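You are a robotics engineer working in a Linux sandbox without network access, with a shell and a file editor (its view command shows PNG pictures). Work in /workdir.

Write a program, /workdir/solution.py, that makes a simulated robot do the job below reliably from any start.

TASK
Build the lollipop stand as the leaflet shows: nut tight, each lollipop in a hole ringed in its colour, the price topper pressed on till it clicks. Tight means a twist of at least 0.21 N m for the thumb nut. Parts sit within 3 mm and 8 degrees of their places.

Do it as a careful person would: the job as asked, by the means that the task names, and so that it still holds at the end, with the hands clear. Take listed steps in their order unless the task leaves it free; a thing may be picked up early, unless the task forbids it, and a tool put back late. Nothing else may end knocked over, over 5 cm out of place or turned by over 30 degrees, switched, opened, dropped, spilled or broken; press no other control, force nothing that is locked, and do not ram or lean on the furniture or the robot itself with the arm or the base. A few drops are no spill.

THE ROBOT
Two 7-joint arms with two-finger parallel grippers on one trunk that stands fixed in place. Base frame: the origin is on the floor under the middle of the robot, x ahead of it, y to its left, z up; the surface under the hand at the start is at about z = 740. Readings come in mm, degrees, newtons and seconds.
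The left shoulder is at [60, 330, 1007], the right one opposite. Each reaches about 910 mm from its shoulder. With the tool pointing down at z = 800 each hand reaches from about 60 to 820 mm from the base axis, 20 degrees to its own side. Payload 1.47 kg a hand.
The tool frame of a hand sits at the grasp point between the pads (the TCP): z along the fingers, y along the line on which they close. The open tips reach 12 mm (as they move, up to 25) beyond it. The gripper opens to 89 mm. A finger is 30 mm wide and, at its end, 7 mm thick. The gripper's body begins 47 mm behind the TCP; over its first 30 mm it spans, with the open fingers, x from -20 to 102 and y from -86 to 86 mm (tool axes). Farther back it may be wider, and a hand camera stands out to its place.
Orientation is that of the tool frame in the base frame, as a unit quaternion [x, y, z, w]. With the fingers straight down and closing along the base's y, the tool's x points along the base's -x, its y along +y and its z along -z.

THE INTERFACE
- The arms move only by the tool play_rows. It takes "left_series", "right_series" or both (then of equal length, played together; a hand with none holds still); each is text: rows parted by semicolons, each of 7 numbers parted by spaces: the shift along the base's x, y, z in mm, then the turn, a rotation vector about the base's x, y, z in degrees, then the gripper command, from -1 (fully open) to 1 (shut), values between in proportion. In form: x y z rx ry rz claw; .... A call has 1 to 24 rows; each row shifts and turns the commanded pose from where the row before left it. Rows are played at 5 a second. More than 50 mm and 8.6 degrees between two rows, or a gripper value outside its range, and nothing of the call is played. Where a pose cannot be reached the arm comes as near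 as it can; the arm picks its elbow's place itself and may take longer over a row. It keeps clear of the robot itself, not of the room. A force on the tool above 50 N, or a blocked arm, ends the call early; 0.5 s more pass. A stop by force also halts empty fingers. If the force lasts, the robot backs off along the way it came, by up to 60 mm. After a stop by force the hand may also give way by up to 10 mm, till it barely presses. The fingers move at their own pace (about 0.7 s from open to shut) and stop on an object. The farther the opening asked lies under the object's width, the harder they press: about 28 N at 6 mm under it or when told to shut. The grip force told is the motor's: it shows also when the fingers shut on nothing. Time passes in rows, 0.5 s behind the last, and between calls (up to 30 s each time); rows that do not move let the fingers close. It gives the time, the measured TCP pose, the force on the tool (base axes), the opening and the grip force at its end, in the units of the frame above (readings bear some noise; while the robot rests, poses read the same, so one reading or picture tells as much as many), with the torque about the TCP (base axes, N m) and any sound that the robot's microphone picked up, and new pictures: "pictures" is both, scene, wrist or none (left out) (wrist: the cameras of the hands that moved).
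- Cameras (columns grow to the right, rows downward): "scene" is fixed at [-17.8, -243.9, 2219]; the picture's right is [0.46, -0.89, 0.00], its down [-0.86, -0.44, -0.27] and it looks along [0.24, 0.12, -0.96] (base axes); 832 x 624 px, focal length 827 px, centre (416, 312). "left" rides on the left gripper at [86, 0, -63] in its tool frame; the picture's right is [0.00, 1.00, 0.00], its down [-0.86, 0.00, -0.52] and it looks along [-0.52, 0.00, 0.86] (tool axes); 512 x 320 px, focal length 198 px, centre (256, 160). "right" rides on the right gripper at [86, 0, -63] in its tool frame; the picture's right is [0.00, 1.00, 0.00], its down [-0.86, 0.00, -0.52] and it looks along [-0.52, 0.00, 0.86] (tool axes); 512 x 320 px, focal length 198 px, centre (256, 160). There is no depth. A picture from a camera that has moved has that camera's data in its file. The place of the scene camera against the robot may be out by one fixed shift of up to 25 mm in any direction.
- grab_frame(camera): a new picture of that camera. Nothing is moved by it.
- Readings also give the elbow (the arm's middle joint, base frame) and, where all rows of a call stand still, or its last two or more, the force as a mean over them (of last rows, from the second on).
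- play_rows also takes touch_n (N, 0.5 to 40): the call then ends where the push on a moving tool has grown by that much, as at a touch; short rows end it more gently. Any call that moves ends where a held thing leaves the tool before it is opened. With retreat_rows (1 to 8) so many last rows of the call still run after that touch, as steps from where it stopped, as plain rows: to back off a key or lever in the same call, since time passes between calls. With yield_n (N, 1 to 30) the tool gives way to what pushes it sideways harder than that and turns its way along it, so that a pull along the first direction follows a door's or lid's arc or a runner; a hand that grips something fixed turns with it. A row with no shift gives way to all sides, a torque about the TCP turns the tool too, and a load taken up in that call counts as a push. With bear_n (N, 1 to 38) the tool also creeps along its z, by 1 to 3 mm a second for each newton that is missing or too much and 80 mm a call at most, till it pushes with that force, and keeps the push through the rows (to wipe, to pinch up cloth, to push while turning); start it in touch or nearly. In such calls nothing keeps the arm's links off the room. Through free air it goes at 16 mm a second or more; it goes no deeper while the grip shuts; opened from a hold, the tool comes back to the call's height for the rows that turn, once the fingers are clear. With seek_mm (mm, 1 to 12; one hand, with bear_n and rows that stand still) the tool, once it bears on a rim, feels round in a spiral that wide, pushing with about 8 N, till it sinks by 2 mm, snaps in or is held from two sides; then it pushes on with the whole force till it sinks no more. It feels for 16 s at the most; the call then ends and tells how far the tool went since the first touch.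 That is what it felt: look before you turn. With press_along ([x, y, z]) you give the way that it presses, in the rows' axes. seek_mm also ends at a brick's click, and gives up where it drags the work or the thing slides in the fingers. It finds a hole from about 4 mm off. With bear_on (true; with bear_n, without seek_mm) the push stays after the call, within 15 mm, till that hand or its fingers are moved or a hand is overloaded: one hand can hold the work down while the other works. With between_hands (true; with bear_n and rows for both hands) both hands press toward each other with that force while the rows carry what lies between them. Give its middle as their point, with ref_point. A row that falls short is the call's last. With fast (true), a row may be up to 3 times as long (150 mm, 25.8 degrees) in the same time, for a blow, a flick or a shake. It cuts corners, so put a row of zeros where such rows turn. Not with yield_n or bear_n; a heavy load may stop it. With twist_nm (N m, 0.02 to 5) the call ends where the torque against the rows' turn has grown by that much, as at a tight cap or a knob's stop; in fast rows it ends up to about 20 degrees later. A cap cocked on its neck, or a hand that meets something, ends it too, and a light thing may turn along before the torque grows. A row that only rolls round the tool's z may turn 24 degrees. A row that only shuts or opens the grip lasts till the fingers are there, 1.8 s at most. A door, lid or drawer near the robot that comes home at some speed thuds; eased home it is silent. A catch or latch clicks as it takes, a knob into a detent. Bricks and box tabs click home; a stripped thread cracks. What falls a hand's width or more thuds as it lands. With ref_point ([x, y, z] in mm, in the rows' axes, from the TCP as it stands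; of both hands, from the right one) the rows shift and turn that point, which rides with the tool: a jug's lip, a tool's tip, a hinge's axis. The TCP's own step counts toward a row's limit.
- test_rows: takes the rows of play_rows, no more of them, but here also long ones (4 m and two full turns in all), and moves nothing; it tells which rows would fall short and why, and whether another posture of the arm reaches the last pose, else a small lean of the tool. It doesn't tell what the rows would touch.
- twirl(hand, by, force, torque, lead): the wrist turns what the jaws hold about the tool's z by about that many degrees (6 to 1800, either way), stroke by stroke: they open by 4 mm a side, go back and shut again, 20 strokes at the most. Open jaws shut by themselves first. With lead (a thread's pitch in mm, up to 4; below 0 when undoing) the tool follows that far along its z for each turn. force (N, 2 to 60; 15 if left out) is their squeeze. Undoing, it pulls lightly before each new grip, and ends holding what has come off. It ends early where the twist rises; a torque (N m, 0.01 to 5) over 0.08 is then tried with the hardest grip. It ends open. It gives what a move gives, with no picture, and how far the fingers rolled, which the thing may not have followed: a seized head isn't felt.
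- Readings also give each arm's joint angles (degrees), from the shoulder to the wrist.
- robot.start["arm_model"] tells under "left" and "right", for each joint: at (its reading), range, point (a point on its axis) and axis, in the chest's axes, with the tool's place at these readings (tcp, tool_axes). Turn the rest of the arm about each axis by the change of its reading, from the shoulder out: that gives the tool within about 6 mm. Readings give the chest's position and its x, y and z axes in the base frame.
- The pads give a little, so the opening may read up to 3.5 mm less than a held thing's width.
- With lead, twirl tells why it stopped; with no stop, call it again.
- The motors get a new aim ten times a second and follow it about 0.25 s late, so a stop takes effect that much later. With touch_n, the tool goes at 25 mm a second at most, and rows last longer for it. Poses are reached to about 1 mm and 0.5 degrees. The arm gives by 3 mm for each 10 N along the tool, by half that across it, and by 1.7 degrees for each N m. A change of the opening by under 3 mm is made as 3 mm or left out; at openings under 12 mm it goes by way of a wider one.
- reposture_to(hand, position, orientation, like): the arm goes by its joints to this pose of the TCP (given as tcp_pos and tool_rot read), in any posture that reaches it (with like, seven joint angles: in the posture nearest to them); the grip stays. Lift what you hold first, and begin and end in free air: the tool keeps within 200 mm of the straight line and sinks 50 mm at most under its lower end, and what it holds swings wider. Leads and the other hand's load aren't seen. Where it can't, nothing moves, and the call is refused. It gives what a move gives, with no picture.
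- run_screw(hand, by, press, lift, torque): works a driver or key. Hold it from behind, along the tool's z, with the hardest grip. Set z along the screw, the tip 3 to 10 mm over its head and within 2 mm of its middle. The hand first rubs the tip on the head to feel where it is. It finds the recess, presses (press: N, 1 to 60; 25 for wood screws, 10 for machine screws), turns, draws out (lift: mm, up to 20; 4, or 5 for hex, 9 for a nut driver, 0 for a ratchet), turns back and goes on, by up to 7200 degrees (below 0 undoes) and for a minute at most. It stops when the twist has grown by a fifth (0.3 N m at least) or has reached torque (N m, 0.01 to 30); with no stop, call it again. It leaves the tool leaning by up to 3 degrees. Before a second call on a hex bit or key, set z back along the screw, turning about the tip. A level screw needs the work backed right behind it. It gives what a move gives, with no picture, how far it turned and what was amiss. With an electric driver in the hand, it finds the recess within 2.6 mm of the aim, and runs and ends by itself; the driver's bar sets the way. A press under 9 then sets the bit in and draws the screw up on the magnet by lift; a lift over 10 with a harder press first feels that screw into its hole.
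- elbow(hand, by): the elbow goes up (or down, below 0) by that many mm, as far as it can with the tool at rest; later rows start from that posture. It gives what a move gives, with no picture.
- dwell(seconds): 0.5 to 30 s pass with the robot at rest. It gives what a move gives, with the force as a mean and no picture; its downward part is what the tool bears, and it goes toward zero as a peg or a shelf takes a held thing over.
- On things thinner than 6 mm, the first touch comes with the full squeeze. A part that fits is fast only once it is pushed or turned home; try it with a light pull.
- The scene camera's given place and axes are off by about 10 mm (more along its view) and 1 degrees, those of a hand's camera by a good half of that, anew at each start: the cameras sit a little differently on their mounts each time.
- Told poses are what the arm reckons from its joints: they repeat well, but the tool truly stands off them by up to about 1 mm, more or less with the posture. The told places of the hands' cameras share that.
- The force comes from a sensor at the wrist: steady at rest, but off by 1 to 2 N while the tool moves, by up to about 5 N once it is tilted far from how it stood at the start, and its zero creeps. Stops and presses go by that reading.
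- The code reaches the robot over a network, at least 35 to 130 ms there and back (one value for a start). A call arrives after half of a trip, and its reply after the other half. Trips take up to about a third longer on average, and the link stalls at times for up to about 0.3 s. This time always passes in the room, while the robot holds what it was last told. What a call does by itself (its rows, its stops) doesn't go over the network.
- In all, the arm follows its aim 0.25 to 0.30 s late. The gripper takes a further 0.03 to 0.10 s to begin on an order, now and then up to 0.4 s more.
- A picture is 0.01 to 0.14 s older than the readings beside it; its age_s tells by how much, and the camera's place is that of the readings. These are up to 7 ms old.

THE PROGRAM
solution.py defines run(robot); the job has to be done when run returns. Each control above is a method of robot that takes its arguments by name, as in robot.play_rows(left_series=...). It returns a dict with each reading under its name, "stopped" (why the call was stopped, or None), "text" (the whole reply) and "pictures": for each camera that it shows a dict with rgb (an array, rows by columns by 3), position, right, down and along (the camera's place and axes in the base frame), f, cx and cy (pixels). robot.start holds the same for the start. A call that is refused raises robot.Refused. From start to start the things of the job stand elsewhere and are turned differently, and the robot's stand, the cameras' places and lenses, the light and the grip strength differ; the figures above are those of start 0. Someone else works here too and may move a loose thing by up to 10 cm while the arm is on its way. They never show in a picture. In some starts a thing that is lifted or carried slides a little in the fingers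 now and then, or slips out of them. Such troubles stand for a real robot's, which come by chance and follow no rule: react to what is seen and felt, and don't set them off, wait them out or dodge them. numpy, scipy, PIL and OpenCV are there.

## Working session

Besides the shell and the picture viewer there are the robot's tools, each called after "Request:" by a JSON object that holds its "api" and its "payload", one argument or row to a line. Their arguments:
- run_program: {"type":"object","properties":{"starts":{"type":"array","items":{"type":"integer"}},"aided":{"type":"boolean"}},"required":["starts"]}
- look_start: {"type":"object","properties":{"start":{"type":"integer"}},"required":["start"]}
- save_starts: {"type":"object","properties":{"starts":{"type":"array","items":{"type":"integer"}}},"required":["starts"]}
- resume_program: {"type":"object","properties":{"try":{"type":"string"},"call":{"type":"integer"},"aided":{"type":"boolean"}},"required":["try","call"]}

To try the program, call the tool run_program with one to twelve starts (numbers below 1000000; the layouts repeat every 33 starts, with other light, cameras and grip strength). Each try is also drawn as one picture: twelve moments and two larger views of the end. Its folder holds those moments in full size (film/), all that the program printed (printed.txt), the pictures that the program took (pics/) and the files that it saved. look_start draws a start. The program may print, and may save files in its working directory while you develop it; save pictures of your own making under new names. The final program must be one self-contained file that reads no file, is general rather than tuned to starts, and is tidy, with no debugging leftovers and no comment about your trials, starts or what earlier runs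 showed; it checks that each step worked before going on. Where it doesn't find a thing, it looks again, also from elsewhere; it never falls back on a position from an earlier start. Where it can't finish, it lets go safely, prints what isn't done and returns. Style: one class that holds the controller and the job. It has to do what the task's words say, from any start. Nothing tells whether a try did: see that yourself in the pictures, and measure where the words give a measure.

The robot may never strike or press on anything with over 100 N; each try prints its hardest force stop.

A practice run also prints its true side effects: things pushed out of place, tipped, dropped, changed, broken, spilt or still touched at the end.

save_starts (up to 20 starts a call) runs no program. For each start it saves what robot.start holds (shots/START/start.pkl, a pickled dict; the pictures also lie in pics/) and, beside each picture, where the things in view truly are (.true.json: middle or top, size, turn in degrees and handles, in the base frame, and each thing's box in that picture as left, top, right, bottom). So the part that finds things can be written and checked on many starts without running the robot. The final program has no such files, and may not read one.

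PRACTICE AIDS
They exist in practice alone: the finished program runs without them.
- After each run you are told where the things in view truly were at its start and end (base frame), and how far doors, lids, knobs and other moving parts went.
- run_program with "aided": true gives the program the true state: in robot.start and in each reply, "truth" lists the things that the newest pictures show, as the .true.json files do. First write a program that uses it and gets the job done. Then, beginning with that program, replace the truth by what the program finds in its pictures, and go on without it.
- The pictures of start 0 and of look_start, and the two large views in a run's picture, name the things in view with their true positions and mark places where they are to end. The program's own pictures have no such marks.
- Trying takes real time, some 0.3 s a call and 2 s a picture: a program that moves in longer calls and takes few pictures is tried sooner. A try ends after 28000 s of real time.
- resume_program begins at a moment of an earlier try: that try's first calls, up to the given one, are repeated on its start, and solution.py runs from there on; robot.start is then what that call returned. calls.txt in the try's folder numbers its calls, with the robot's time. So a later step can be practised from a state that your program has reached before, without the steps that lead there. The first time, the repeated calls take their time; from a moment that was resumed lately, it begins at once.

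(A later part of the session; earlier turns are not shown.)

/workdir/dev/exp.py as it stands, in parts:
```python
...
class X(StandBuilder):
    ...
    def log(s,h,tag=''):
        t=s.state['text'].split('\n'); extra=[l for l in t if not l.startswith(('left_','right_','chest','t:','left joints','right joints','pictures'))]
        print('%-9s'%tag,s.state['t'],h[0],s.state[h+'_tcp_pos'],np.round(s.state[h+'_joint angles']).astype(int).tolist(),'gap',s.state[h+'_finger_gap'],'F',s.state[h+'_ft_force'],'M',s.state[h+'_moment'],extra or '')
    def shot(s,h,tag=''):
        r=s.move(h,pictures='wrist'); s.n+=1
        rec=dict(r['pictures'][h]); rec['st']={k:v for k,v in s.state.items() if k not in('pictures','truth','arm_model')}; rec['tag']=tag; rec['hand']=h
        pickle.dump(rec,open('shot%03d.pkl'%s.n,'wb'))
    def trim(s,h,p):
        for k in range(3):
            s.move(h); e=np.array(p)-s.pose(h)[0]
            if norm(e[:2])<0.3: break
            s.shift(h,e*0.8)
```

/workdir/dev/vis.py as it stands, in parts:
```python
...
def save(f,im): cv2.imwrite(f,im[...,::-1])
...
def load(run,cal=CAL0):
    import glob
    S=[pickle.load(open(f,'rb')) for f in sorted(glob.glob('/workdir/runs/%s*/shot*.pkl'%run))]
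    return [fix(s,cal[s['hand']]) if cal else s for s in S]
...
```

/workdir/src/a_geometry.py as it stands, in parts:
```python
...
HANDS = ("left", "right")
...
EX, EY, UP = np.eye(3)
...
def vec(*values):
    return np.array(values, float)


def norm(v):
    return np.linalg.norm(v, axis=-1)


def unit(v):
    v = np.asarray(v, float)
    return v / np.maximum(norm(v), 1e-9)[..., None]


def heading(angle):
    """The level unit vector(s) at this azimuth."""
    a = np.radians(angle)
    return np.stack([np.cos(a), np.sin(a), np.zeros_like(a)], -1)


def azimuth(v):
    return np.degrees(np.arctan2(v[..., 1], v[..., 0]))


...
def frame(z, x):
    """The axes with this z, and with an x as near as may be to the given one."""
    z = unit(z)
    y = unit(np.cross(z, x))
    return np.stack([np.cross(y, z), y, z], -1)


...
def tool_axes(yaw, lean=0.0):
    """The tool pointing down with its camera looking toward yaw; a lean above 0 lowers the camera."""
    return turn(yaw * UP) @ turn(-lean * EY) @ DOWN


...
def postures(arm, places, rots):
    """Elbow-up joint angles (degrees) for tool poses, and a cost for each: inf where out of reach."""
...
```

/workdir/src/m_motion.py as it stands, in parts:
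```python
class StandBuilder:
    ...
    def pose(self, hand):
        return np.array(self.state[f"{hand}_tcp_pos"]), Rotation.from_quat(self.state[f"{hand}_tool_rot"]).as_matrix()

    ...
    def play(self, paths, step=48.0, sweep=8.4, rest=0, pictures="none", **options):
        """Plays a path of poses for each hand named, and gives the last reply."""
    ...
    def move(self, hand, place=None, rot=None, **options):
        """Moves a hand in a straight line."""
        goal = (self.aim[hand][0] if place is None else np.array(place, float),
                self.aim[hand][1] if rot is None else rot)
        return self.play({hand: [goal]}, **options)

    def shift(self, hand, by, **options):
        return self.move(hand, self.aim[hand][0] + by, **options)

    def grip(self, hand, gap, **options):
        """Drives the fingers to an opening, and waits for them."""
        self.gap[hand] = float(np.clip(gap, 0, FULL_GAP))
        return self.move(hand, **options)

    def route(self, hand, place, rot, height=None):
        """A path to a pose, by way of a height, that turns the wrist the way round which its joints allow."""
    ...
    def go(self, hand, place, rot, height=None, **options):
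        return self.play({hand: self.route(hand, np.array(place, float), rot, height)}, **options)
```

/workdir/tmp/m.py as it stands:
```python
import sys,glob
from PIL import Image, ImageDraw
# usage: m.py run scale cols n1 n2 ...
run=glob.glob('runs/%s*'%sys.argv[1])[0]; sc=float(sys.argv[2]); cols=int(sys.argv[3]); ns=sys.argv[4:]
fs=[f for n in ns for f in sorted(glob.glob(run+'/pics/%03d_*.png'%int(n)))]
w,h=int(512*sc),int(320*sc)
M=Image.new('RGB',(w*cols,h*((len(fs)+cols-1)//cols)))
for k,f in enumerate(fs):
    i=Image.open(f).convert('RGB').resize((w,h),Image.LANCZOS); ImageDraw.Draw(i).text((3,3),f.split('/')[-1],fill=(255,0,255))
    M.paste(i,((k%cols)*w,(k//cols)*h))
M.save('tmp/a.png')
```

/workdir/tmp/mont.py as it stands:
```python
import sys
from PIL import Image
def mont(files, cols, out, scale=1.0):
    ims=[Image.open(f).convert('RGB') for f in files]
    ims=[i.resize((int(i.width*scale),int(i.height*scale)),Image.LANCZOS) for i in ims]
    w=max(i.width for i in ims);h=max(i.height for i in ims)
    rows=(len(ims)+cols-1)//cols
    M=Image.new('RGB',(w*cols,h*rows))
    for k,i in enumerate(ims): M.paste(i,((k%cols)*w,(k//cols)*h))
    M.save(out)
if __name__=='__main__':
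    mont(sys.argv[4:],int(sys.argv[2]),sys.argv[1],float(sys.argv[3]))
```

```bash
cd /workdir && cat > solution.py <<'EOF'
exec(open('/workdir/dev/exp.py').read())
def best(b,h,p,rots):
    j,c=postures(b.arms[h],np.tile(p,(len(rots),1)),np.array(rots)); print(np.round(j).astype(int).tolist(),c); return int(np.argmin(c))
def both(b,tag):
    r=b.play({h:[b.aim[h]] for h in HANDS},pictures='wrist')
    for h in HANDS:
        b.n+=1; rec=dict(r['pictures'][h]); rec['st']={k:v for k,v in b.state.items() if k not in('pictures','truth','arm_model')}; rec['tag']=tag; rec['hand']=h
        pickle.dump(rec,open('shot%03d.pkl'%b.n,'wb'))
def one(b,centre,az,hole,flipB=False):
    A,B='right','left'
    s=heading(az)*np.cos(np.radians(7))-UP*np.sin(np.radians(7)); head=vec(*centre)-35*s
    g=head+38*s
    rots=[tool_axes(az),tool_axes(az+180)]
    R=rots[best(b,A,g+24*UP,rots)]
    p=g.copy(); p[2]=740+2+25; p-=R[:,0]*1
    b.gap[A]=30
    b.go(A,p+90*UP,R,height=1000,rest=1); b.shot(A,'above'); b.log(A,'above')
    b.move(A,p+15*UP); b.move(A,p,touch_n=4,rest=1); b.log(A,'down'); b.shot(A,'down')
    b.grip(A,0); b.log(A,'grip')
    pa,Ra=b.pose(A); hA=(head-pa)@Ra; sA=s@Ra; print('in hand',hA,sA)
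    b.shift(A,60*UP); b.shot(A,'lifted'); b.log(A,'lifted')
    H=vec(380,200,900)
    S=unit(vec(0,-1,-1)); zA=unit(vec(0,1,-1))
    # A's axes such that the stick lies along S
    L=frame(sA,UP); W=frame(S,zA); RA=W@L.T; pA=H-RA@hA
    camhead=RA[:,0]@S<0
    rots=[frame(S,zA)]+([] if camhead else [frame(S,-zA)])
    RB=rots[best(b,B,H-15*S,rots)]; pB=H-15*S
    best(b,A,pA,[RA]); print('camhead',camhead,RB[:,0])
    b.gap[B]=45
    b.play({A:b.route(A,pA,RA,1000),B:b.route(B,pB-60*S,RB,1000)},rest=1); b.log(A,'meetA'); b.log(B,'meetB'); both(b,'meet')
    b.move(B,pB,touch_n=4,rest=1); b.log(B,'in'); b.log(A,'inA'); print(pB); both(b,'in')
    b.grip(B,15); b.log(B,'gripB'); b.log(A,'gripB'); 
    b.grip(A,30); b.log(A,'openA'); both(b,'open')
    b.shift(A,-45*RA[:,2]); both(b,'back')
    b.shift(A,-100*RA[:,2])
    b.go(A,vec(400,-350,1000),tool_axes(90),1000)
    rots=[tool_axes(y) for y in (-90,-135,180,90)]
    tcp=vec(*hole)+(82.5+15)*UP
    R=rots[0]
    b.go(B,tcp+25*UP,R,1040,rest=1); b.shot(B,'over'); b.log(B,'over')
    b.move(B,tcp+3*UP,rest=1); b.trim(B,tcp+3*UP); b.shot(B,'near'); b.log(B,'near')
    b.move(B,tcp-20*UP,touch_n=2,step=5); b.log(B,'insert'); b.shot(B,'ins')
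    b.grip(B,40); b.shift(B,60*UP); b.shot(B,'done')
    b.shift(B,80*UP)
def run(robot):
    b=X(robot); b.gap['right']=60
    b.grip('right',60); b.shift('right',100*UP)
    c=vec(468.8,-51.2,794)
    one(b,(599,-170,748),76,c+80*heading(165))
    one(b,(623,4,748),-92,c+80*heading(120))
EOF
```

```text
(no output)
```

Request:
{"api": "resume_program", "payload": {
  "try": "011_start0",
  "call": 179,
  "aided": true
}}

```text
start 0: the program ran to its end; ended at 519 s after 74 calls; force stops 0; side effects: none; picture: runs/013_start0/film.png
truly, at the start (base frame, mm): stand foot middle [470.0, -52.0, 828.0], turned 165.0 degrees; large tier middle [512.0, 197.0, 761.0], turned -73.0 degrees; small tier middle [522.0, 471.0, 759.0], turned 68.0 degrees; spacer middle [688.0, 376.0, 751.0], turned 69.0 degrees; spacer middle [437.0, 363.0, 751.0], turned -77.0 degrees; collar middle [356.0, 278.0, 744.0], turned 1.0 degrees; red lollipop middle [489.0, -458.0, 748.0], turned -156.0 degrees; red lollipop middle [361.0, -241.0, 748.0], turned 159.0 degrees; red lollipop middle [599.0, -170.0, 748.0], turned -14.0 degrees; red lollipop middle [735.0, -308.0, 748.0], turned -131.0 degrees; green lollipop middle [461.0, -234.0, 748.0], turned -168.0 degrees; green lollipop middle [537.0, -255.0, 748.0], turned -101.0 degrees; green lollipop middle [317.0, -412.0, 751.0], turned 23.0 degrees; green lollipop middle [623.0, 4.0, 748.0], turned 178.0 degrees; yellow lollipop middle [325.0, -32.0, 748.0], turned -126.0 degrees; yellow lollipop middle [583.0, -423.0, 748.0], turned -104.0 degrees
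truly, at the end (base frame, mm): stand foot middle [469.0, -52.0, 828.0], turned 165.0 degrees; large tier middle [469.0, -51.0, 799.0], turned -105.0 degrees; small tier middle [469.0, -51.0, 861.0], turned 75.0 degrees; collar middle [470.0, -52.0, 884.0], turned 0.0 degrees; red lollipop middle [489.0, -458.0, 748.0], turned -156.0 degrees; red lollipop middle [361.0, -241.0, 748.0], turned 159.0 degrees; red lollipop middle [388.0, -32.0, 829.0], turned -180.0 degrees; red lollipop middle [735.0, -308.0, 748.0], turned -131.0 degrees; green lollipop middle [461.0, -234.0, 748.0], turned -168.0 degrees; green lollipop middle [537.0, -255.0, 748.0], turned -101.0 degrees; green lollipop middle [319.0, -412.0, 748.0], turned 20.0 degrees; green lollipop middle [433.0, 16.0, 829.0], turned -177.0 degrees; yellow lollipop middle [325.0, -32.0, 748.0], turned -126.0 degrees; yellow lollipop middle [583.0, -423.0, 748.0], turned -104.0 degrees; yellow lollipop middle [424.0, -434.0, 748.0], turned -110.0 degrees; yellow lollipop middle [433.0, -281.0, 748.0], turned -92.0 degrees
, 895.0] [1, 13, 49, 119, -12, 53, 146] gap 24.9 F [0.3, 0.2, -0.3] M [-0.03, 0.06, -0.01] 
insert    460.2 l [391.4, -29.4, 879.9] [0, 14, 50, 120, -14, 51, 148] gap 24.9 F [0.0, -0.3, 0.5] M [-0.09, 0.03, -0.01] ["stopped in row 5 (left hand): the force on the tool changed by as much as was asked; the commanded pose now lies on the row's line, as far along as the tool got"]
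[[30, 49, 0, 78, 0, 53, -58], [30, 49, 0, 78, 0, 53, 122]] [0.   0.81]
above     474.3 r [622.9, -0.5, 857.9] [18, 43, 18, 75, -14, 64, -50] gap 30.0 F [-0.9, -0.3, -0.4] M [0.05, -0.15, 0.0] 
down      476.9 r [622.2, -0.4, 768.0] [19, 50, 17, 78, -16, 54, -49] gap 30.0 F [-0.9, -0.3, -0.1] M [0.06, -0.15, 0.0] 
grip      479.0 r [622.2, -0.4, 768.1] [19, 50, 17, 78, -16, 54, -49] gap 3.9 F [-0.6, -0.3, -0.3] M [0.05, -0.1, -0.01] 
in hand [39.16  0.7  15.84] [-0.99 -0.    0.12]
lifted    480.9 r [621.9, -0.3, 827.8] [18, 45, 18, 77, -15, 60, -50] gap 3.9 F [-0.6, -0.5, -0.6] M [0.08, -0.1, -0.01] 
[[-5, -18, 0, 152, 52, 63, 53]] [0.]
[[54, 14, 0, 122, 63, 24, -91]] [0.17]
camhead True [ 0.    0.71 -0.71]
meetA     484.5 r [378.8, 158.9, 888.7] [14, 18, 42, 125, 43, 15, -78] gap 3.9 F [-0.1, -0.9, -1.0] M [0.18, -0.02, -0.02] 
meetB     484.5 l [379.8, 252.8, 953.2] [-10, -21, -4, 148, 44, 73, 55] gap 45.3 F [0.1, 0.2, 0.1] M [-0.07, 0.02, 0.0] 
in        488.6 l [379.4, 209.4, 910.6] [-6, -18, 1, 152, 52, 63, 53] gap 45.3 F [0.3, 0.3, 0.4] M [-0.04, 0.03, -0.02] 
inA       488.6 r [378.7, 159.0, 889.1] [14, 18, 42, 125, 43, 15, -78] gap 3.9 F [0.1, -0.8, -0.9] M [0.16, 0.01, 0.0] 
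[380.   210.61 910.61]
gripB     491.0 l [379.5, 209.6, 910.8] [-6, -18, 1, 152, 52, 63, 53] gap 24.9 F [-0.2, 0.3, 0.1] M [-0.08, -0.02, 0.02] 
gripB     491.0 r [378.8, 159.0, 889.1] [14, 18, 42, 125, 43, 15, -78] gap 3.9 F [0.3, -0.9, -0.8] M [0.16, 0.03, 0.01] 
openA     492.0 r [378.8, 159.0, 889.1] [14, 18, 42, 125, 43, 15, -78] gap 30.0 F [0.2, -0.7, -0.8] M [0.15, 0.02, 0.01] 
over      505.3 l [428.6, 17.2, 916.7] [-3, 8, 45, 119, -7, 56, 135] gap 24.9 F [0.1, 0.0, -0.1] M [0.0, 0.02, -0.01] 
near      512.2 l [428.2, 18.3, 894.6] [-2, 10, 44, 121, -9, 53, 136] gap 24.9 F [-0.1, 0.1, 0.0] M [-0.01, -0.01, -0.01] 
insert    513.9 l [428.3, 17.2, 877.9] [-1, 12, 43, 122, -11, 50, 138] gap 24.9 F [0.7, -0.8, -0.5] M [-0.12, -0.08, -0.02] ["stopped in row 5 (left hand): the force on the tool changed by as much as was asked; the commanded pose now lies on the row's line, as far along as the tool got"]
```

```bash
cd /workdir && head -20 runs/013_start0/printed.txt; ls runs/013_start0/pics | tr '\n' ' '
```

```text
[[17, 33, 0, 106, 0, 41, 121], [17, 33, 0, 106, 0, 41, -59]] [0.69 0.  ]
above     418.8 r [598.8, -168.3, 856.5] [6, 25, 13, 104, -7, 52, -55] gap 30.0 F [-0.8, -0.4, -0.2] M [0.06, -0.12, -0.01] 
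down      421.3 r [599.5, -168.3, 766.9] [7, 34, 11, 106, -10, 41, -53] gap 30.0 F [-0.6, -0.3, 0.0] M [0.05, -0.1, -0.02] 
grip      423.3 r [599.4, -168.4, 767.0] [7, 34, 11, 106, -10, 41, -53] gap 9.9 F [-0.7, -0.4, -0.2] M [0.07, -0.11, -0.02] 
in hand [-36.39  -0.06  14.72] [0.99 0.   0.12]
lifted    425.2 r [599.0, -168.2, 826.8] [6, 28, 12, 105, -8, 48, -54] gap 9.9 F [-0.6, -0.3, -0.4] M [0.04, -0.09, -0.01] 
[[-5, -18, 0, 152, 52, 63, 53], [-5, -18, 0, 152, 52, 63, -127]] [0.   1.18]
[[54, 15, 0, 121, 63, 24, 90]] [0.17]
camhead False [ 0.    0.71 -0.71]
meetA     434.1 r [379.4, 162.2, 889.2] [28, 16, 28, 123, 52, 18, 96] gap 9.9 F [0.0, -0.6, -0.8] M [0.12, -0.01, -0.01] 
meetB     434.1 l [379.2, 254.6, 952.0] [-10, -21, -4, 147, 44, 73, 55] gap 44.4 F [-0.1, 0.1, 0.2] M [-0.05, 0.0, 0.02] 
in        438.2 l [379.4, 212.6, 909.3] [-6, -17, 1, 152, 52, 64, 52] gap 44.4 F [-0.4, 0.3, 0.3] M [-0.05, -0.03, 0.06] 
inA       438.2 r [379.4, 162.1, 889.1] [28, 16, 28, 123, 52, 18, 96] gap 9.9 F [0.1, -0.3, -0.7] M [0.08, 0.0, -0.01] 
[380.   210.61 910.61]
gripB     440.1 l [379.8, 212.9, 909.7] [-6, -17, 1, 152, 52, 64, 52] gap 24.9 F [1.1, 0.5, -0.1] M [-0.07, -0.06, 0.04] 
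gripB     440.1 r [379.0, 162.1, 889.0] [28, 16, 28, 123, 52, 18, 96] gap 9.9 F [-1.4, -1.1, -0.7] M [0.13, 0.0, 0.01] 
openA     441.3 r [379.8, 162.0, 889.4] [28, 16, 28, 123, 52, 18, 96] gap 30.0 F [0.1, -0.7, -0.6] M [0.13, 0.01, -0.01] 
over      451.7 l [390.4, -29.1, 915.3] [0, 10, 50, 118, -9, 56, 144] gap 24.9 F [0.0, -0.1, -0.2] M [0.02, 0.01, -0.01] 
near      458.6 l [391.7, -30.9, 895.0] [1, 13, 49, 119, -12, 53, 146] gap 24.9 F [0.3, 0.2, -0.3] M [-0.03, 0.06, -0.01] 
insert    460.2 l [391.4, -29.4, 879.9] [0, 14, 50, 120, -14, 51, 148] gap 24.9 F [0.0, -0.3, 0.5] M [-0.09, 0.03, -0.01] ["stopped in row 5 (left hand): the force on the tool changed by as much as was asked; the commanded pose now lies on the row's line, as far along as the tool got"]
213_right.json 213_right.png 217_right.json 217_right.png 220_right.json 220_right.png 223_right.json 223_right.png 227_left.json 227_left.png 227_right.json 227_right.png 229_left.json 229_left.png 229_right.json 229_right.png 232_left.json 232_left.png 232_right.json 232_right.png 234_left.json 234_left.png 234_right.json 234_right.png 238_left.json 238_left.png 247_left.json 247_left.png 249_left.json 249_left.png 252_left.json 252_left.png 256_right.json 256_right.png 259_right.json 259_right.png 262_right.json 262_right.png 265_left.json 265_left.png 265_right.json 265_right.png 267_left.json 267_left.png 267_right.json 267_right.png 270_left.json 270_left.png 270_right.json 270_right.png 272_left.json 272_left.png 272_right.json 272_right.png 276_left.json 276_left.png 285_left.json 285_left.png 287_left.json 287_left.png 290_left.json 290_left.png 
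```

View /workdir/runs/013_start0/film.png

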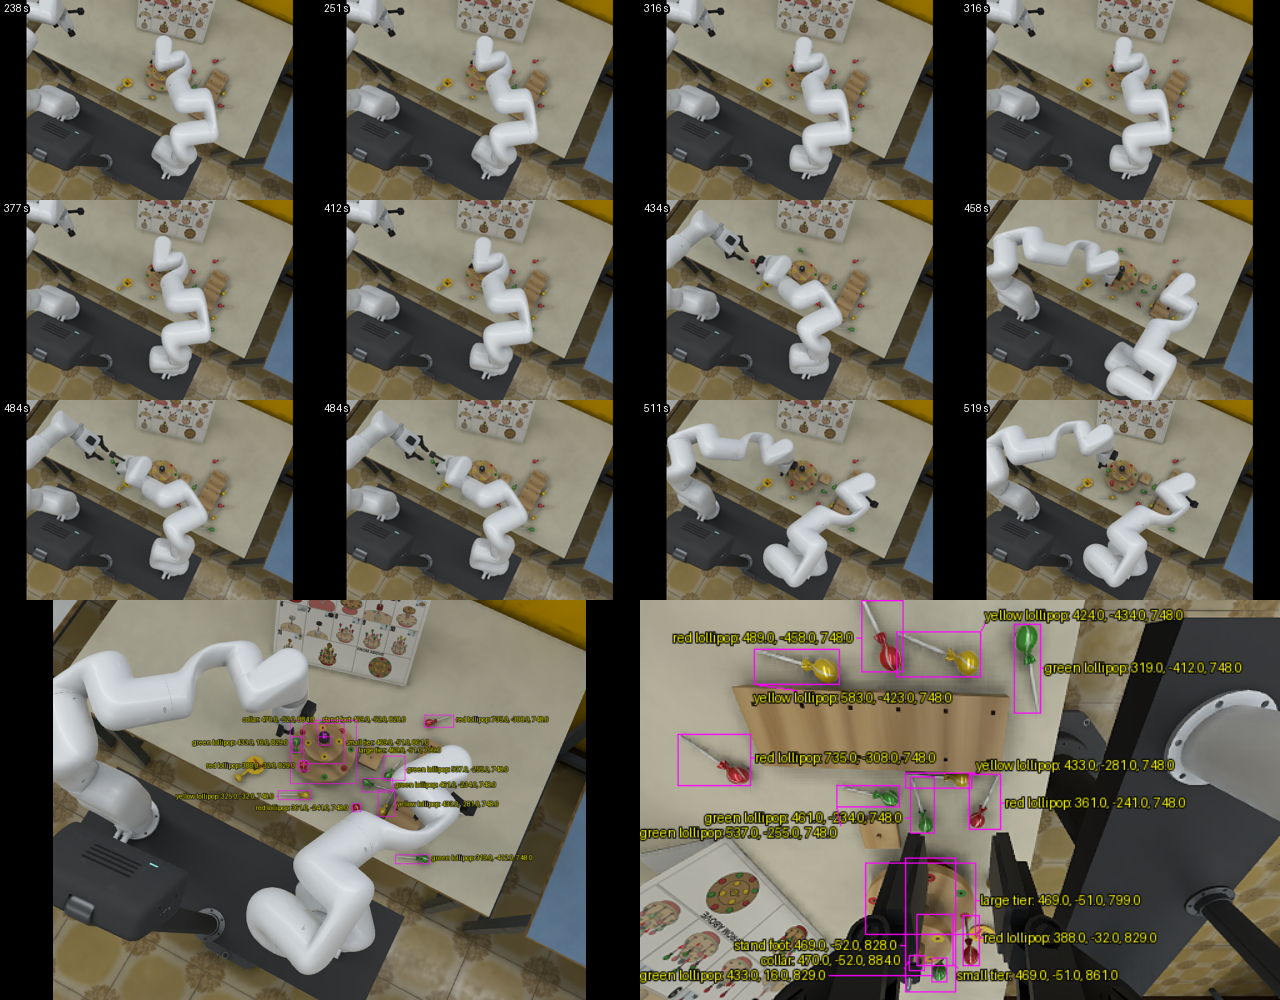

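```bash
cd /workdir && python3 tmp/m.py 013 1.0 3 213 217 223 227 229 234 238 247 249 && cp tmp/a.png tmp/b.png && python3 tmp/m.py 013 1.0 3 256 259 262 265 272 276 285 287 290 252
```

```text
(no output)
```

View /workdir/tmp/b.png

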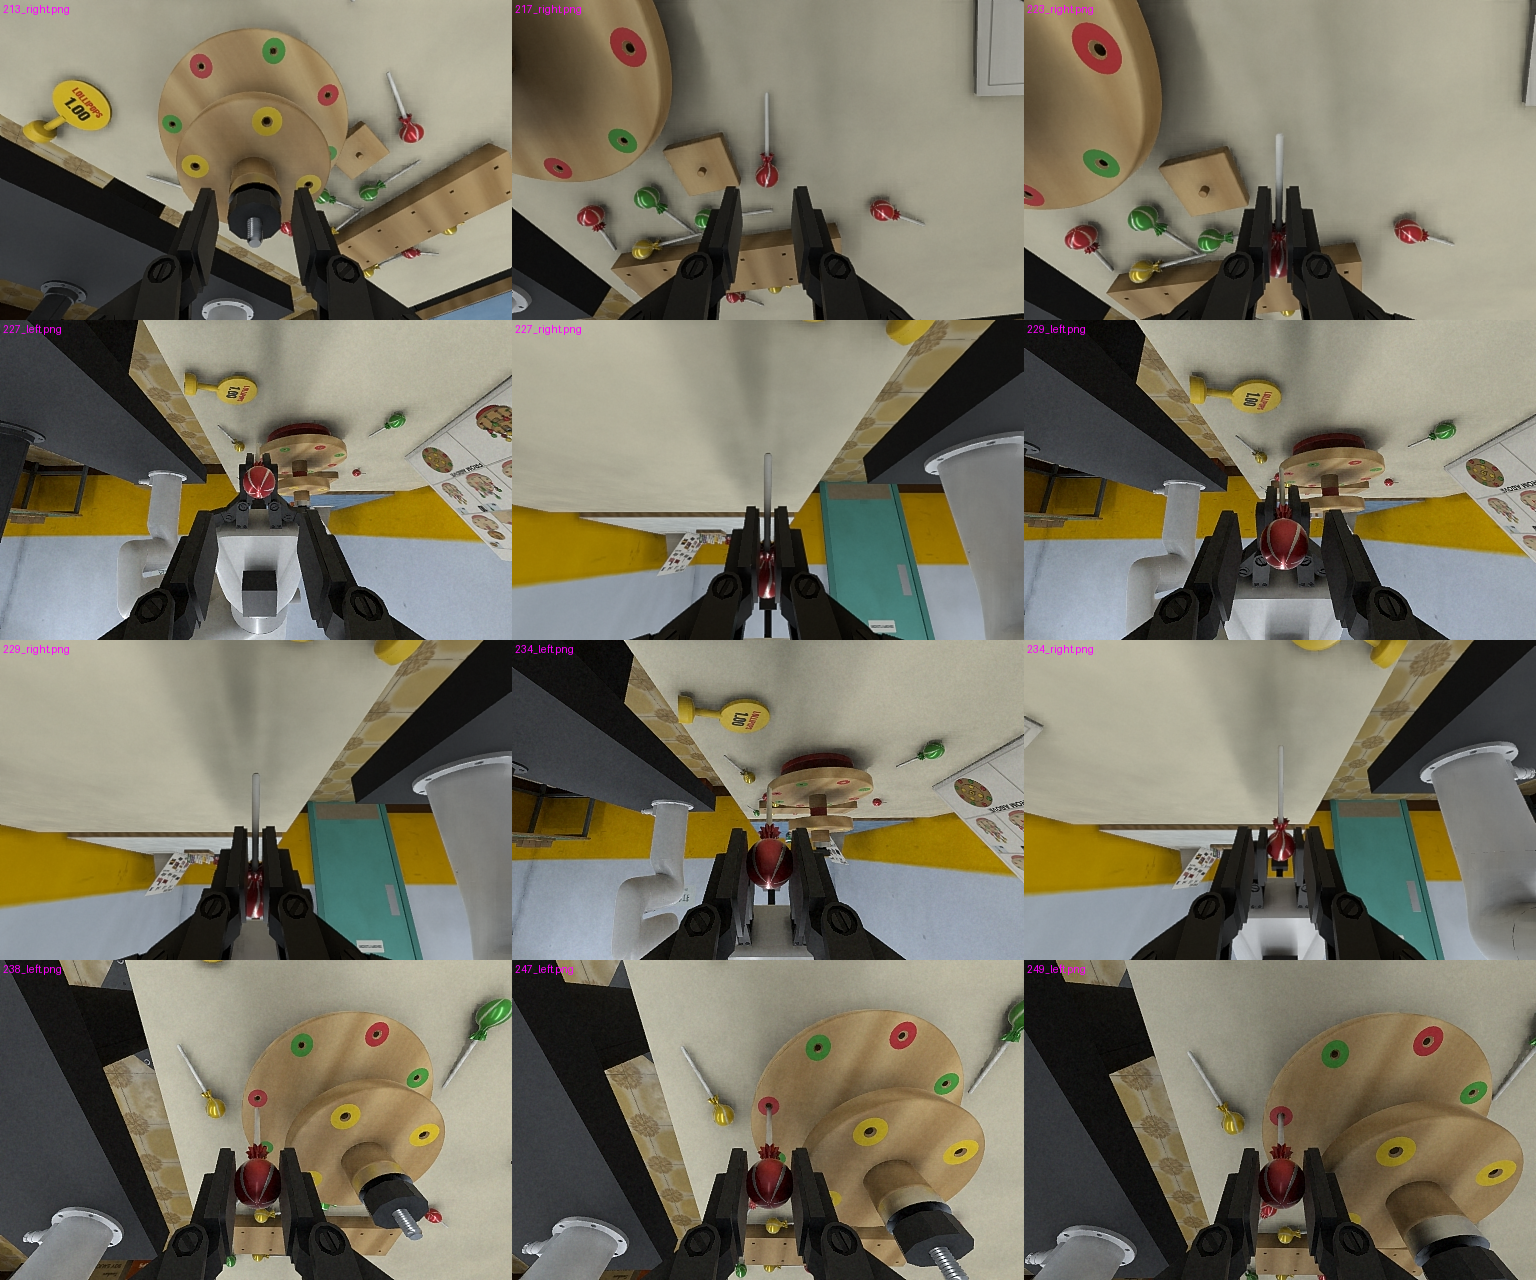

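View /workdir/tmp/a.png

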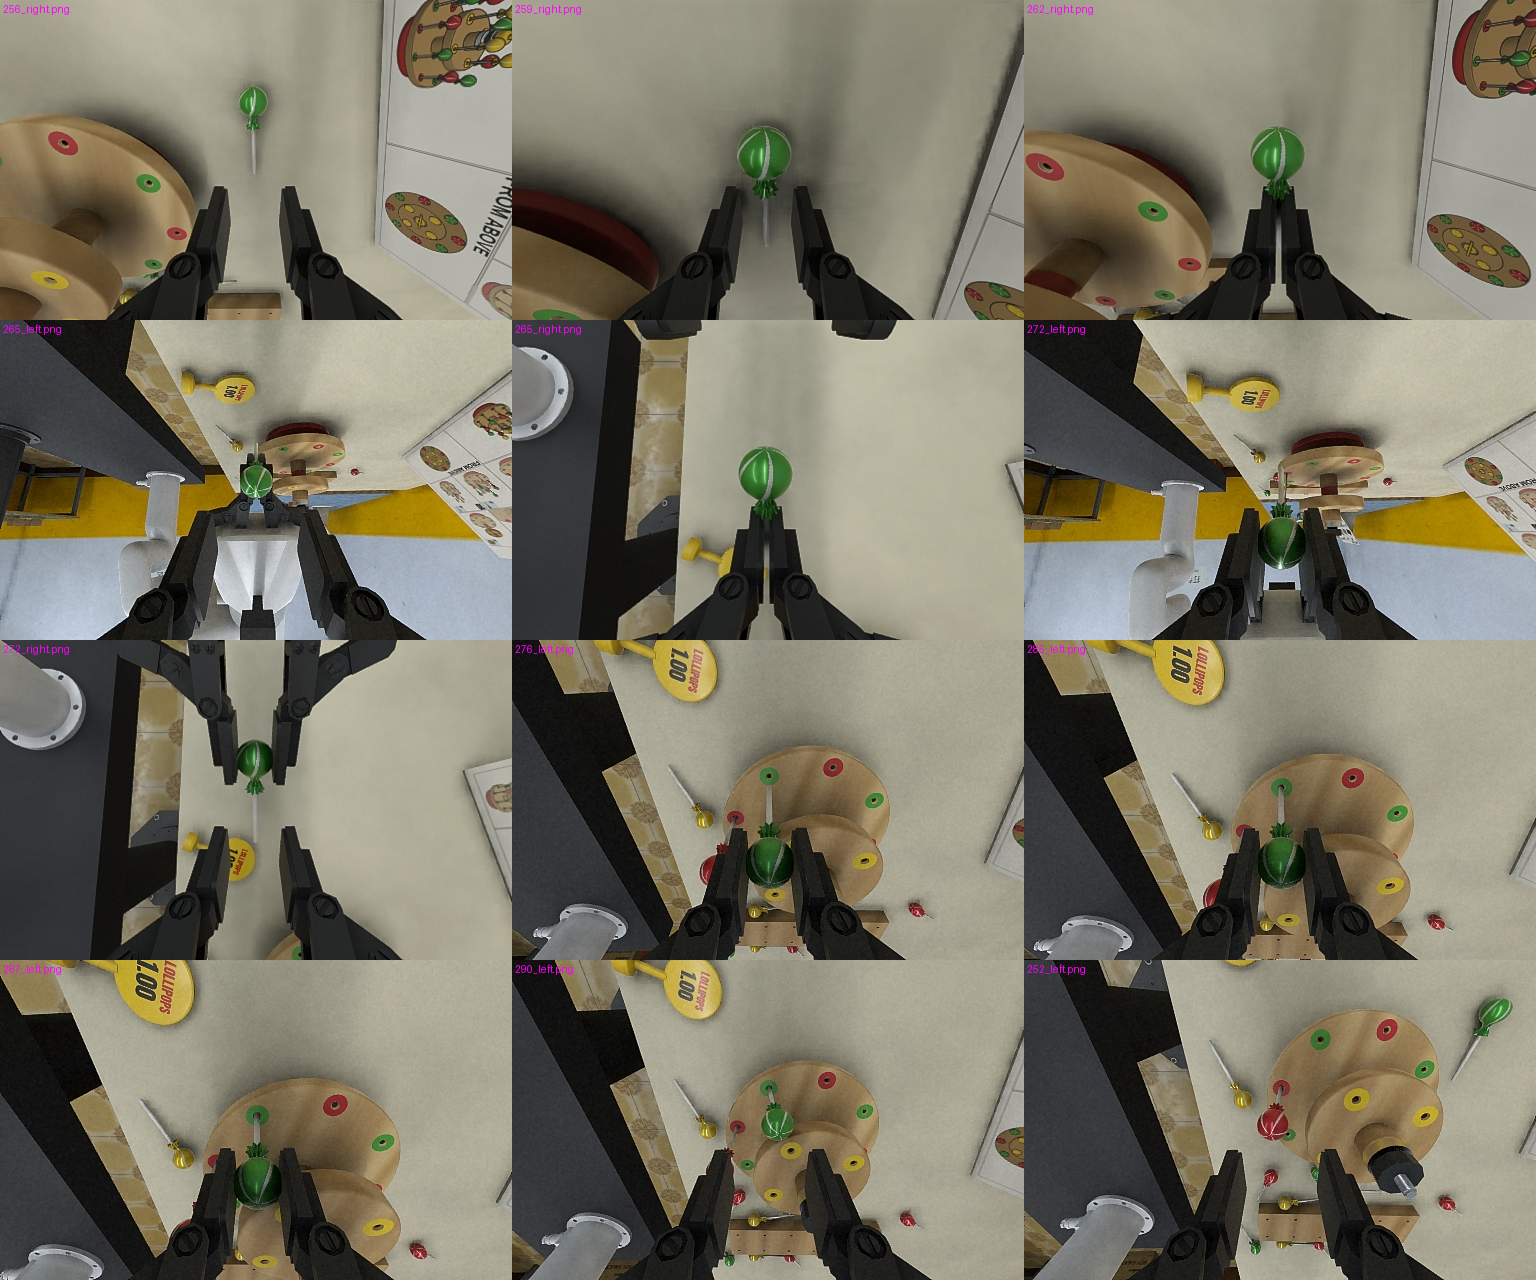

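```bash
cd /workdir
python3 - <<'EOF'
import json,glob
seen=set()
for f in sorted(glob.glob('shots/*/pics/*.true.json')):
    d=json.load(open(f)); d=d if isinstance(d,list) else d['things']
    for t in d:
        if t['name'] in('price topper','thumb nut'):
            k=(int(f.split('/')[1]),t['name'])
            if k not in seen: seen.add(k); print(k,t['centre'],t['size'],t['yaw'],t['tilt'],t['foot_top_z'])
EOF
python3 - <<'EOF'
import sys; sys.path.insert(0,'/workdir/dev')
from vis import *
S=load('008')
ims=[cv2.resize(S[i]['rgb'],None,fx=1.5,fy=1.5,interpolation=cv2.INTER_CUBIC) for i in (5,6,7,10)]
save('/workdir/tmp/a.png',np.vstack([np.hstack(ims[:2]),np.hstack(ims[2:])]))
EOF
```

```text
(no output)
```

View /workdir/tmp/a.png

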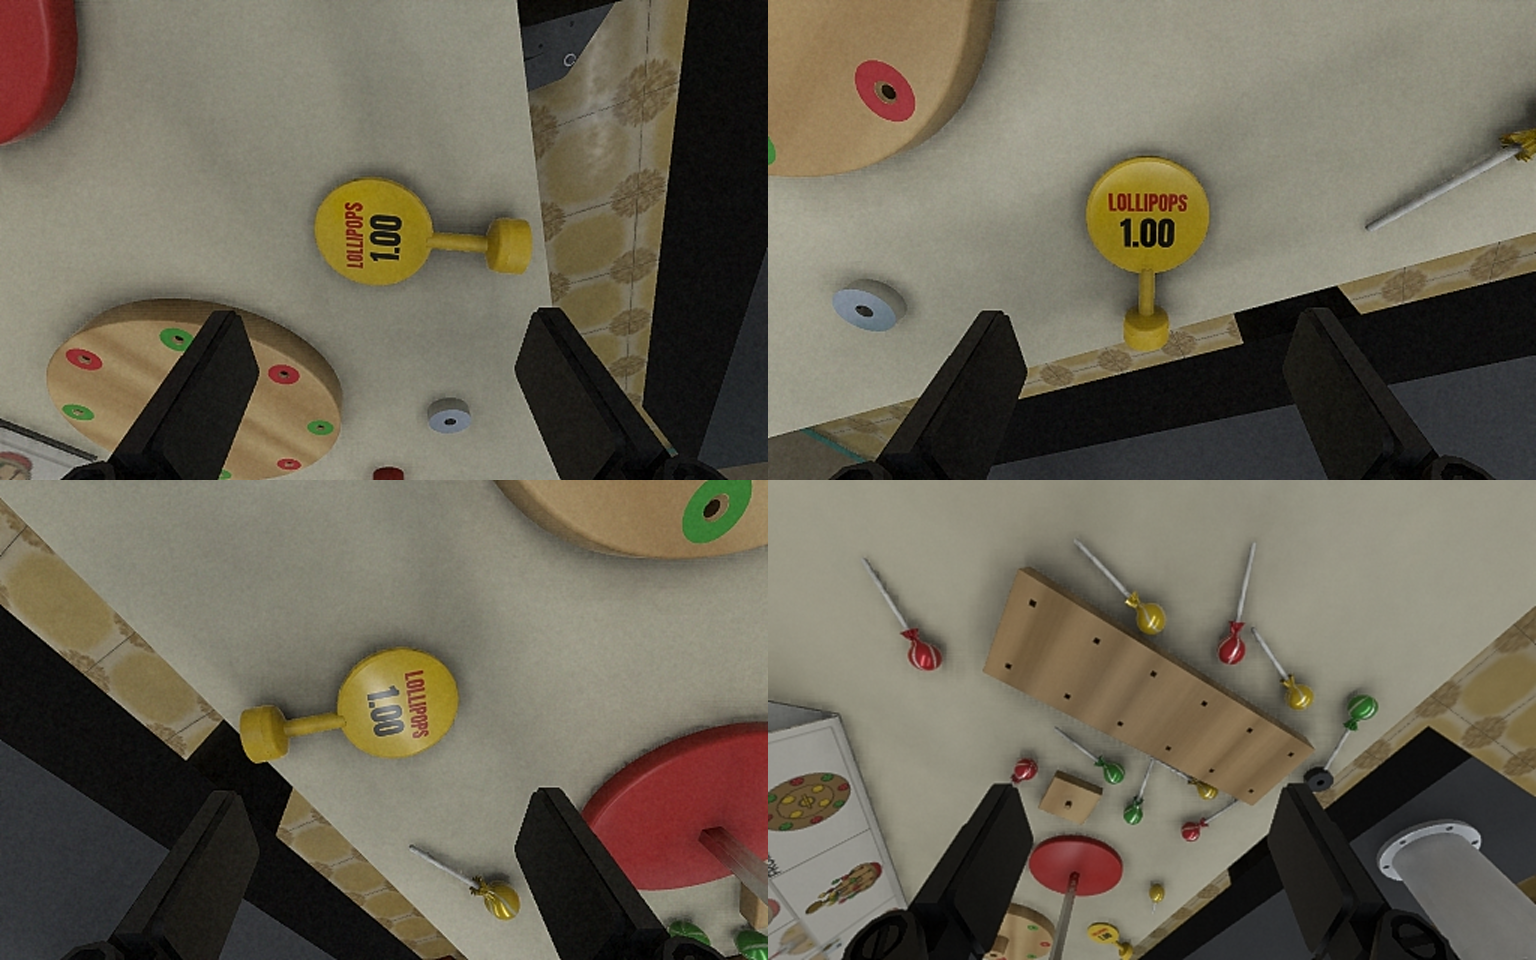

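```bash
cd /workdir && python3 - <<'EOF'
import json,glob,numpy as np
for s in range(33):
    T={}
    for f in sorted(glob.glob(f'shots/{s}/pics/*.true.json')):
        d=json.load(open(f)); d=d if isinstance(d,list) else d['things']
        for t in d: T[(t['name'],tuple(t['centre']))]=t
    T=list(T.values()); foot=[t for t in T if t['name']=='stand foot']
    if not foot: print(s,'nofoot'); continue
    c=np.array(foot[0]['centre'][:2])
    near=sorted((int(np.linalg.norm(np.array(t['centre'][:2])-c)),t['name'][:6]) for t in T if t['name']!='stand foot')
    odd=[(t['name'][:3],t['centre'][2],t['tilt']) for t in T if 'lolli' in t['name'] and (abs(t['tilt']-83)>2 or t['centre'][2]>749)]
    print(s,c,near[:3],odd)
EOF
cat > solution.py <<'EOF'
exec(open('/workdir/dev/exp.py').read())
def run(robot):
    b=X(robot); V=[]
    for x,lean,roll,ys in ((400,-28,150,(130,330,530)),(510,-38,200,(530,330,130))):
        for y in ys:
            paths={}
            for h in HANDS:
                p=vec(x,y if h=='left' else y-600,1010)
                paths[h]=b.route(h,p,tool_axes(azimuth(p-b.arms[h].points[0])/2+roll,lean),1010)
            r=b.play(paths,rest=1,pictures='wrist')
            for h in HANDS:
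                rec=dict(r['pictures'][h]); rec['st']={k:v for k,v in b.state.items() if k not in('pictures','truth','arm_model')}; rec['hand']=h; V.append(rec)
            print(np.round(b.state['left_joint angles']),np.round(b.state['right_joint angles']))
    pickle.dump(V,open('views.pkl','wb'))
EOF
```

```text
0 [470. -52.] [(146, 'yellow'), (162, 'green '), (174, 'red lo')] [('gre', 751.0, 87)]
1 [470.  50.] [(141, 'spacer'), (150, 'green '), (190, 'red lo')] [('gre', 769.0, 75)]
2 [579.  56.] [(110, 'red lo'), (197, 'spacer'), (198, 'yellow')] []
3 [597. -23.] [(141, 'green '), (200, 'collar'), (210, 'large ')] [('red', 768.0, 117)]
4 [509. -61.] [(129, 'collar'), (169, 'yellow'), (211, 'green ')] [('red', 741.0, 71)]
5 [531. 128.] [(147, 'red lo'), (154, 'spacer'), (199, 'large ')] [('red', 742.0, 73), ('gre', 759.0, 101)]
6 [610. -72.] [(148, 'red lo'), (148, 'red lo'), (232, 'green ')] [('red', 755.0, 94)]
7 [495.   8.] [(162, 'collar'), (171, 'green '), (178, 'green ')] []
8 [421. 141.] [(162, 'collar'), (199, 'green '), (235, 'yellow')] [('gre', 762.0, 105)]
9 [541. 204.] [(160, 'collar'), (198, 'red lo'), (243, 'large ')] []
10 [470. 150.] [(124, 'collar'), (132, 'green '), (139, 'yellow')] []
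11 [434. 199.] [(118, 'green '), (181, 'collar'), (186, 'spacer')] []
12 [569.  62.] [(98, 'green '), (156, 'green '), (179, 'yellow')] [('red', 750.0, 86), ('gre', 754.0, 92)]
13 [593. -77.] [(140, 'green '), (197, 'green '), (243, 'yellow')] [('gre', 746.0, 79)]
14 [488.  81.] [(158, 'green '), (184, 'collar'), (212, 'yellow')] []
15 [497. -27.] [(160, 'green '), (171, 'collar'), (184, 'yellow')] []
16 [521.  18.] [(137, 'red lo'), (139, 'green '), (150, 'collar')] [('gre', 767.0, 70), ('yel', 765.0, 111)]
17 [431. 121.] [(154, 'red lo'), (172, 'red lo'), (184, 'collar')] []
18 [546. 236.] [(185, 'red lo'), (192, 'collar'), (199, 'large ')] [('gre', 756.0, 95), ('yel', 759.0, 101)]
19 [499. 187.] [(98, 'red lo'), (150, 'green '), (206, 'yellow')] []
20 [408. -49.] [(154, 'red lo'), (157, 'yellow'), (194, 'green ')] []
21 [419. 106.] [(133, 'green '), (207, 'yellow'), (249, 'collar')] []
22 [504.  84.] [(128, 'red lo'), (138, 'green '), (181, 'collar')] []
23 [437. 184.] [(141, 'red lo'), (148, 'green '), (191, 'green ')] []
24 [553.  66.] [(145, 'yellow'), (169, 'spacer'), (181, 'green ')] [('gre', 767.0, 115)]
25 [508.  79.] [(163, 'red lo'), (181, 'collar'), (186, 'red lo')] [('red', 755.0, 94)]
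26 [394.   3.] [(175, 'yellow'), (183, 'spacer'), (225, 'green ')] [('gre', 761.0, 104), ('gre', 764.0, 109), ('yel', 744.0, 76)]
27 [569. 110.] [(122, 'red lo'), (144, 'collar'), (153, 'green ')] [('gre', 741.0, 70)]
28 [418. 129.] [(215, 'red lo'), (229, 'green '), (250, 'yellow')] []
29 [521. 117.] [(154, 'spacer'), (179, 'red lo'), (180, 'yellow')] [('red', 767.0, 70)]
30 [455.  46.] [(111, 'collar'), (146, 'green '), (151, 'yellow')] []
31 [530. 203.] [(118, 'green '), (187, 'yellow'), (192, 'green ')] [('gre', 745.0, 78)]
32 [598. 192.] [(139, 'spacer'), (154, 'green '), (185, 'spacer')] [('red', 768.0, 116)]
```

Request:
{"api": "run_program", "payload": {
  "starts": [3]
}}

```text
start 3: the program ran to its end; ended at 19 s after 7 calls; force stops 0; side effects: none; picture: runs/014_start3/film.png
truly, at the start (base frame, mm): stand foot middle [597.0, -23.0, 828.0], turned 89.0 degrees; large tier middle [618.0, 186.0, 761.0], turned -83.0 degrees; small tier middle [431.0, 391.0, 759.0], turned 176.0 degrees; spacer middle [879.0, 308.0, 751.0], turned -37.0 degrees; spacer middle [666.0, 442.0, 751.0], turned -44.0 degrees; collar middle [397.0, -40.0, 744.0], turned 13.0 degrees; red lollipop middle [492.0, -227.0, 748.0], turned 12.0 degrees; red lollipop middle [776.0, -330.0, 748.0], turned 148.0 degrees; red lollipop middle [636.0, -481.0, 748.0], turned 34.0 degrees; red lollipop middle [409.0, -339.0, 768.0], turned -156.0 degrees; green lollipop middle [720.0, -273.0, 748.0], turned -69.0 degrees; green lollipop middle [481.0, -309.0, 748.0], turned -95.0 degrees; green lollipop middle [366.0, -489.0, 748.0], turned 168.0 degrees; green lollipop middle [553.0, -157.0, 748.0], turned 88.0 degrees; yellow lollipop middle [471.0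, -507.0, 748.0], turned -121.0 degrees; yellow lollipop middle [724.0, -232.0, 748.0], turned -100.0 degrees
truly, at the end (base frame, mm): stand foot middle [597.0, -23.0, 828.0], turned 89.0 degrees; large tier middle [618.0, 186.0, 761.0], turned -83.0 degrees; small tier middle [431.0, 391.0, 759.0], turned 176.0 degrees; spacer middle [879.0, 308.0, 751.0], turned -37.0 degrees; spacer middle [666.0, 442.0, 751.0], turned -44.0 degrees; collar middle [397.0, -40.0, 744.0], turned 13.0 degrees; red lollipop middle [492.0, -227.0, 748.0], turned 12.0 degrees; red lollipop middle [776.0, -330.0, 748.0], turned 148.0 degrees; red lollipop middle [636.0, -481.0, 748.0], turned 34.0 degrees; red lollipop middle [409.0, -339.0, 768.0], turned -156.0 degrees; green lollipop middle [720.0, -273.0, 748.0], turned -69.0 degrees; green lollipop middle [481.0, -309.0, 748.0], turned -95.0 degrees; green lollipop middle [366.0, -489.0, 748.0], turned 168.0 degrees; green lollipop middle [553.0, -157.0, 748.0], turned 88.0 degrees; yellow lollipop middle [471.0, -507.0, 748.0], turned -121.0 degrees; yellow lollipop middle [724.0, -232.0, 748.0], turned -100.0 degrees
[ 13. -36.  13. 150.  26.  41. -36.] [ 17. -47. -29. 152. -45.  54.  55.]
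[ -2. -46.  -6. 156.  16.  48. -46.] [ 32. -44. -10. 153. -34.  56.  65.]
[-12. -32. -26. 144.  11.  47. -57.] [ 43. -21.   4. 137. -29.  52.  74.]
[-35. -18.  12. 144.  -6.  16.  14.] [ 57. -14. -28. 140.  -8.  15.   0.]
[-26. -30.  29. 150.  -3.  21.  27.] [ 42. -32. -39. 150. -18.  21.  -7.]
[-25. -25.  53. 139.  -6.  26.  43.] [ 36. -36. -57. 143. -19.  26. -21.]
```

```bash
cd /workdir && python3 tmp/mont.py tmp/a.png 3 1.0 runs/014_start3/pics/00[1-9]_left.png runs/014_start3/pics/00[1-9]_right.png; ls runs/014_start3/pics
```

```text
000_left.json
000_left.png
000_right.json
000_right.png
000_scene.json
000_scene.png
003_left.json
003_left.png
003_right.json
003_right.png
004_left.json
004_left.png
004_right.json
004_right.png
005_left.json
005_left.png
005_right.json
005_right.png
007_left.json
007_left.png
007_right.json
007_right.png
008_left.json
008_left.png
008_right.json
008_right.png
010_left.json
010_left.png
010_right.json
010_right.png
```

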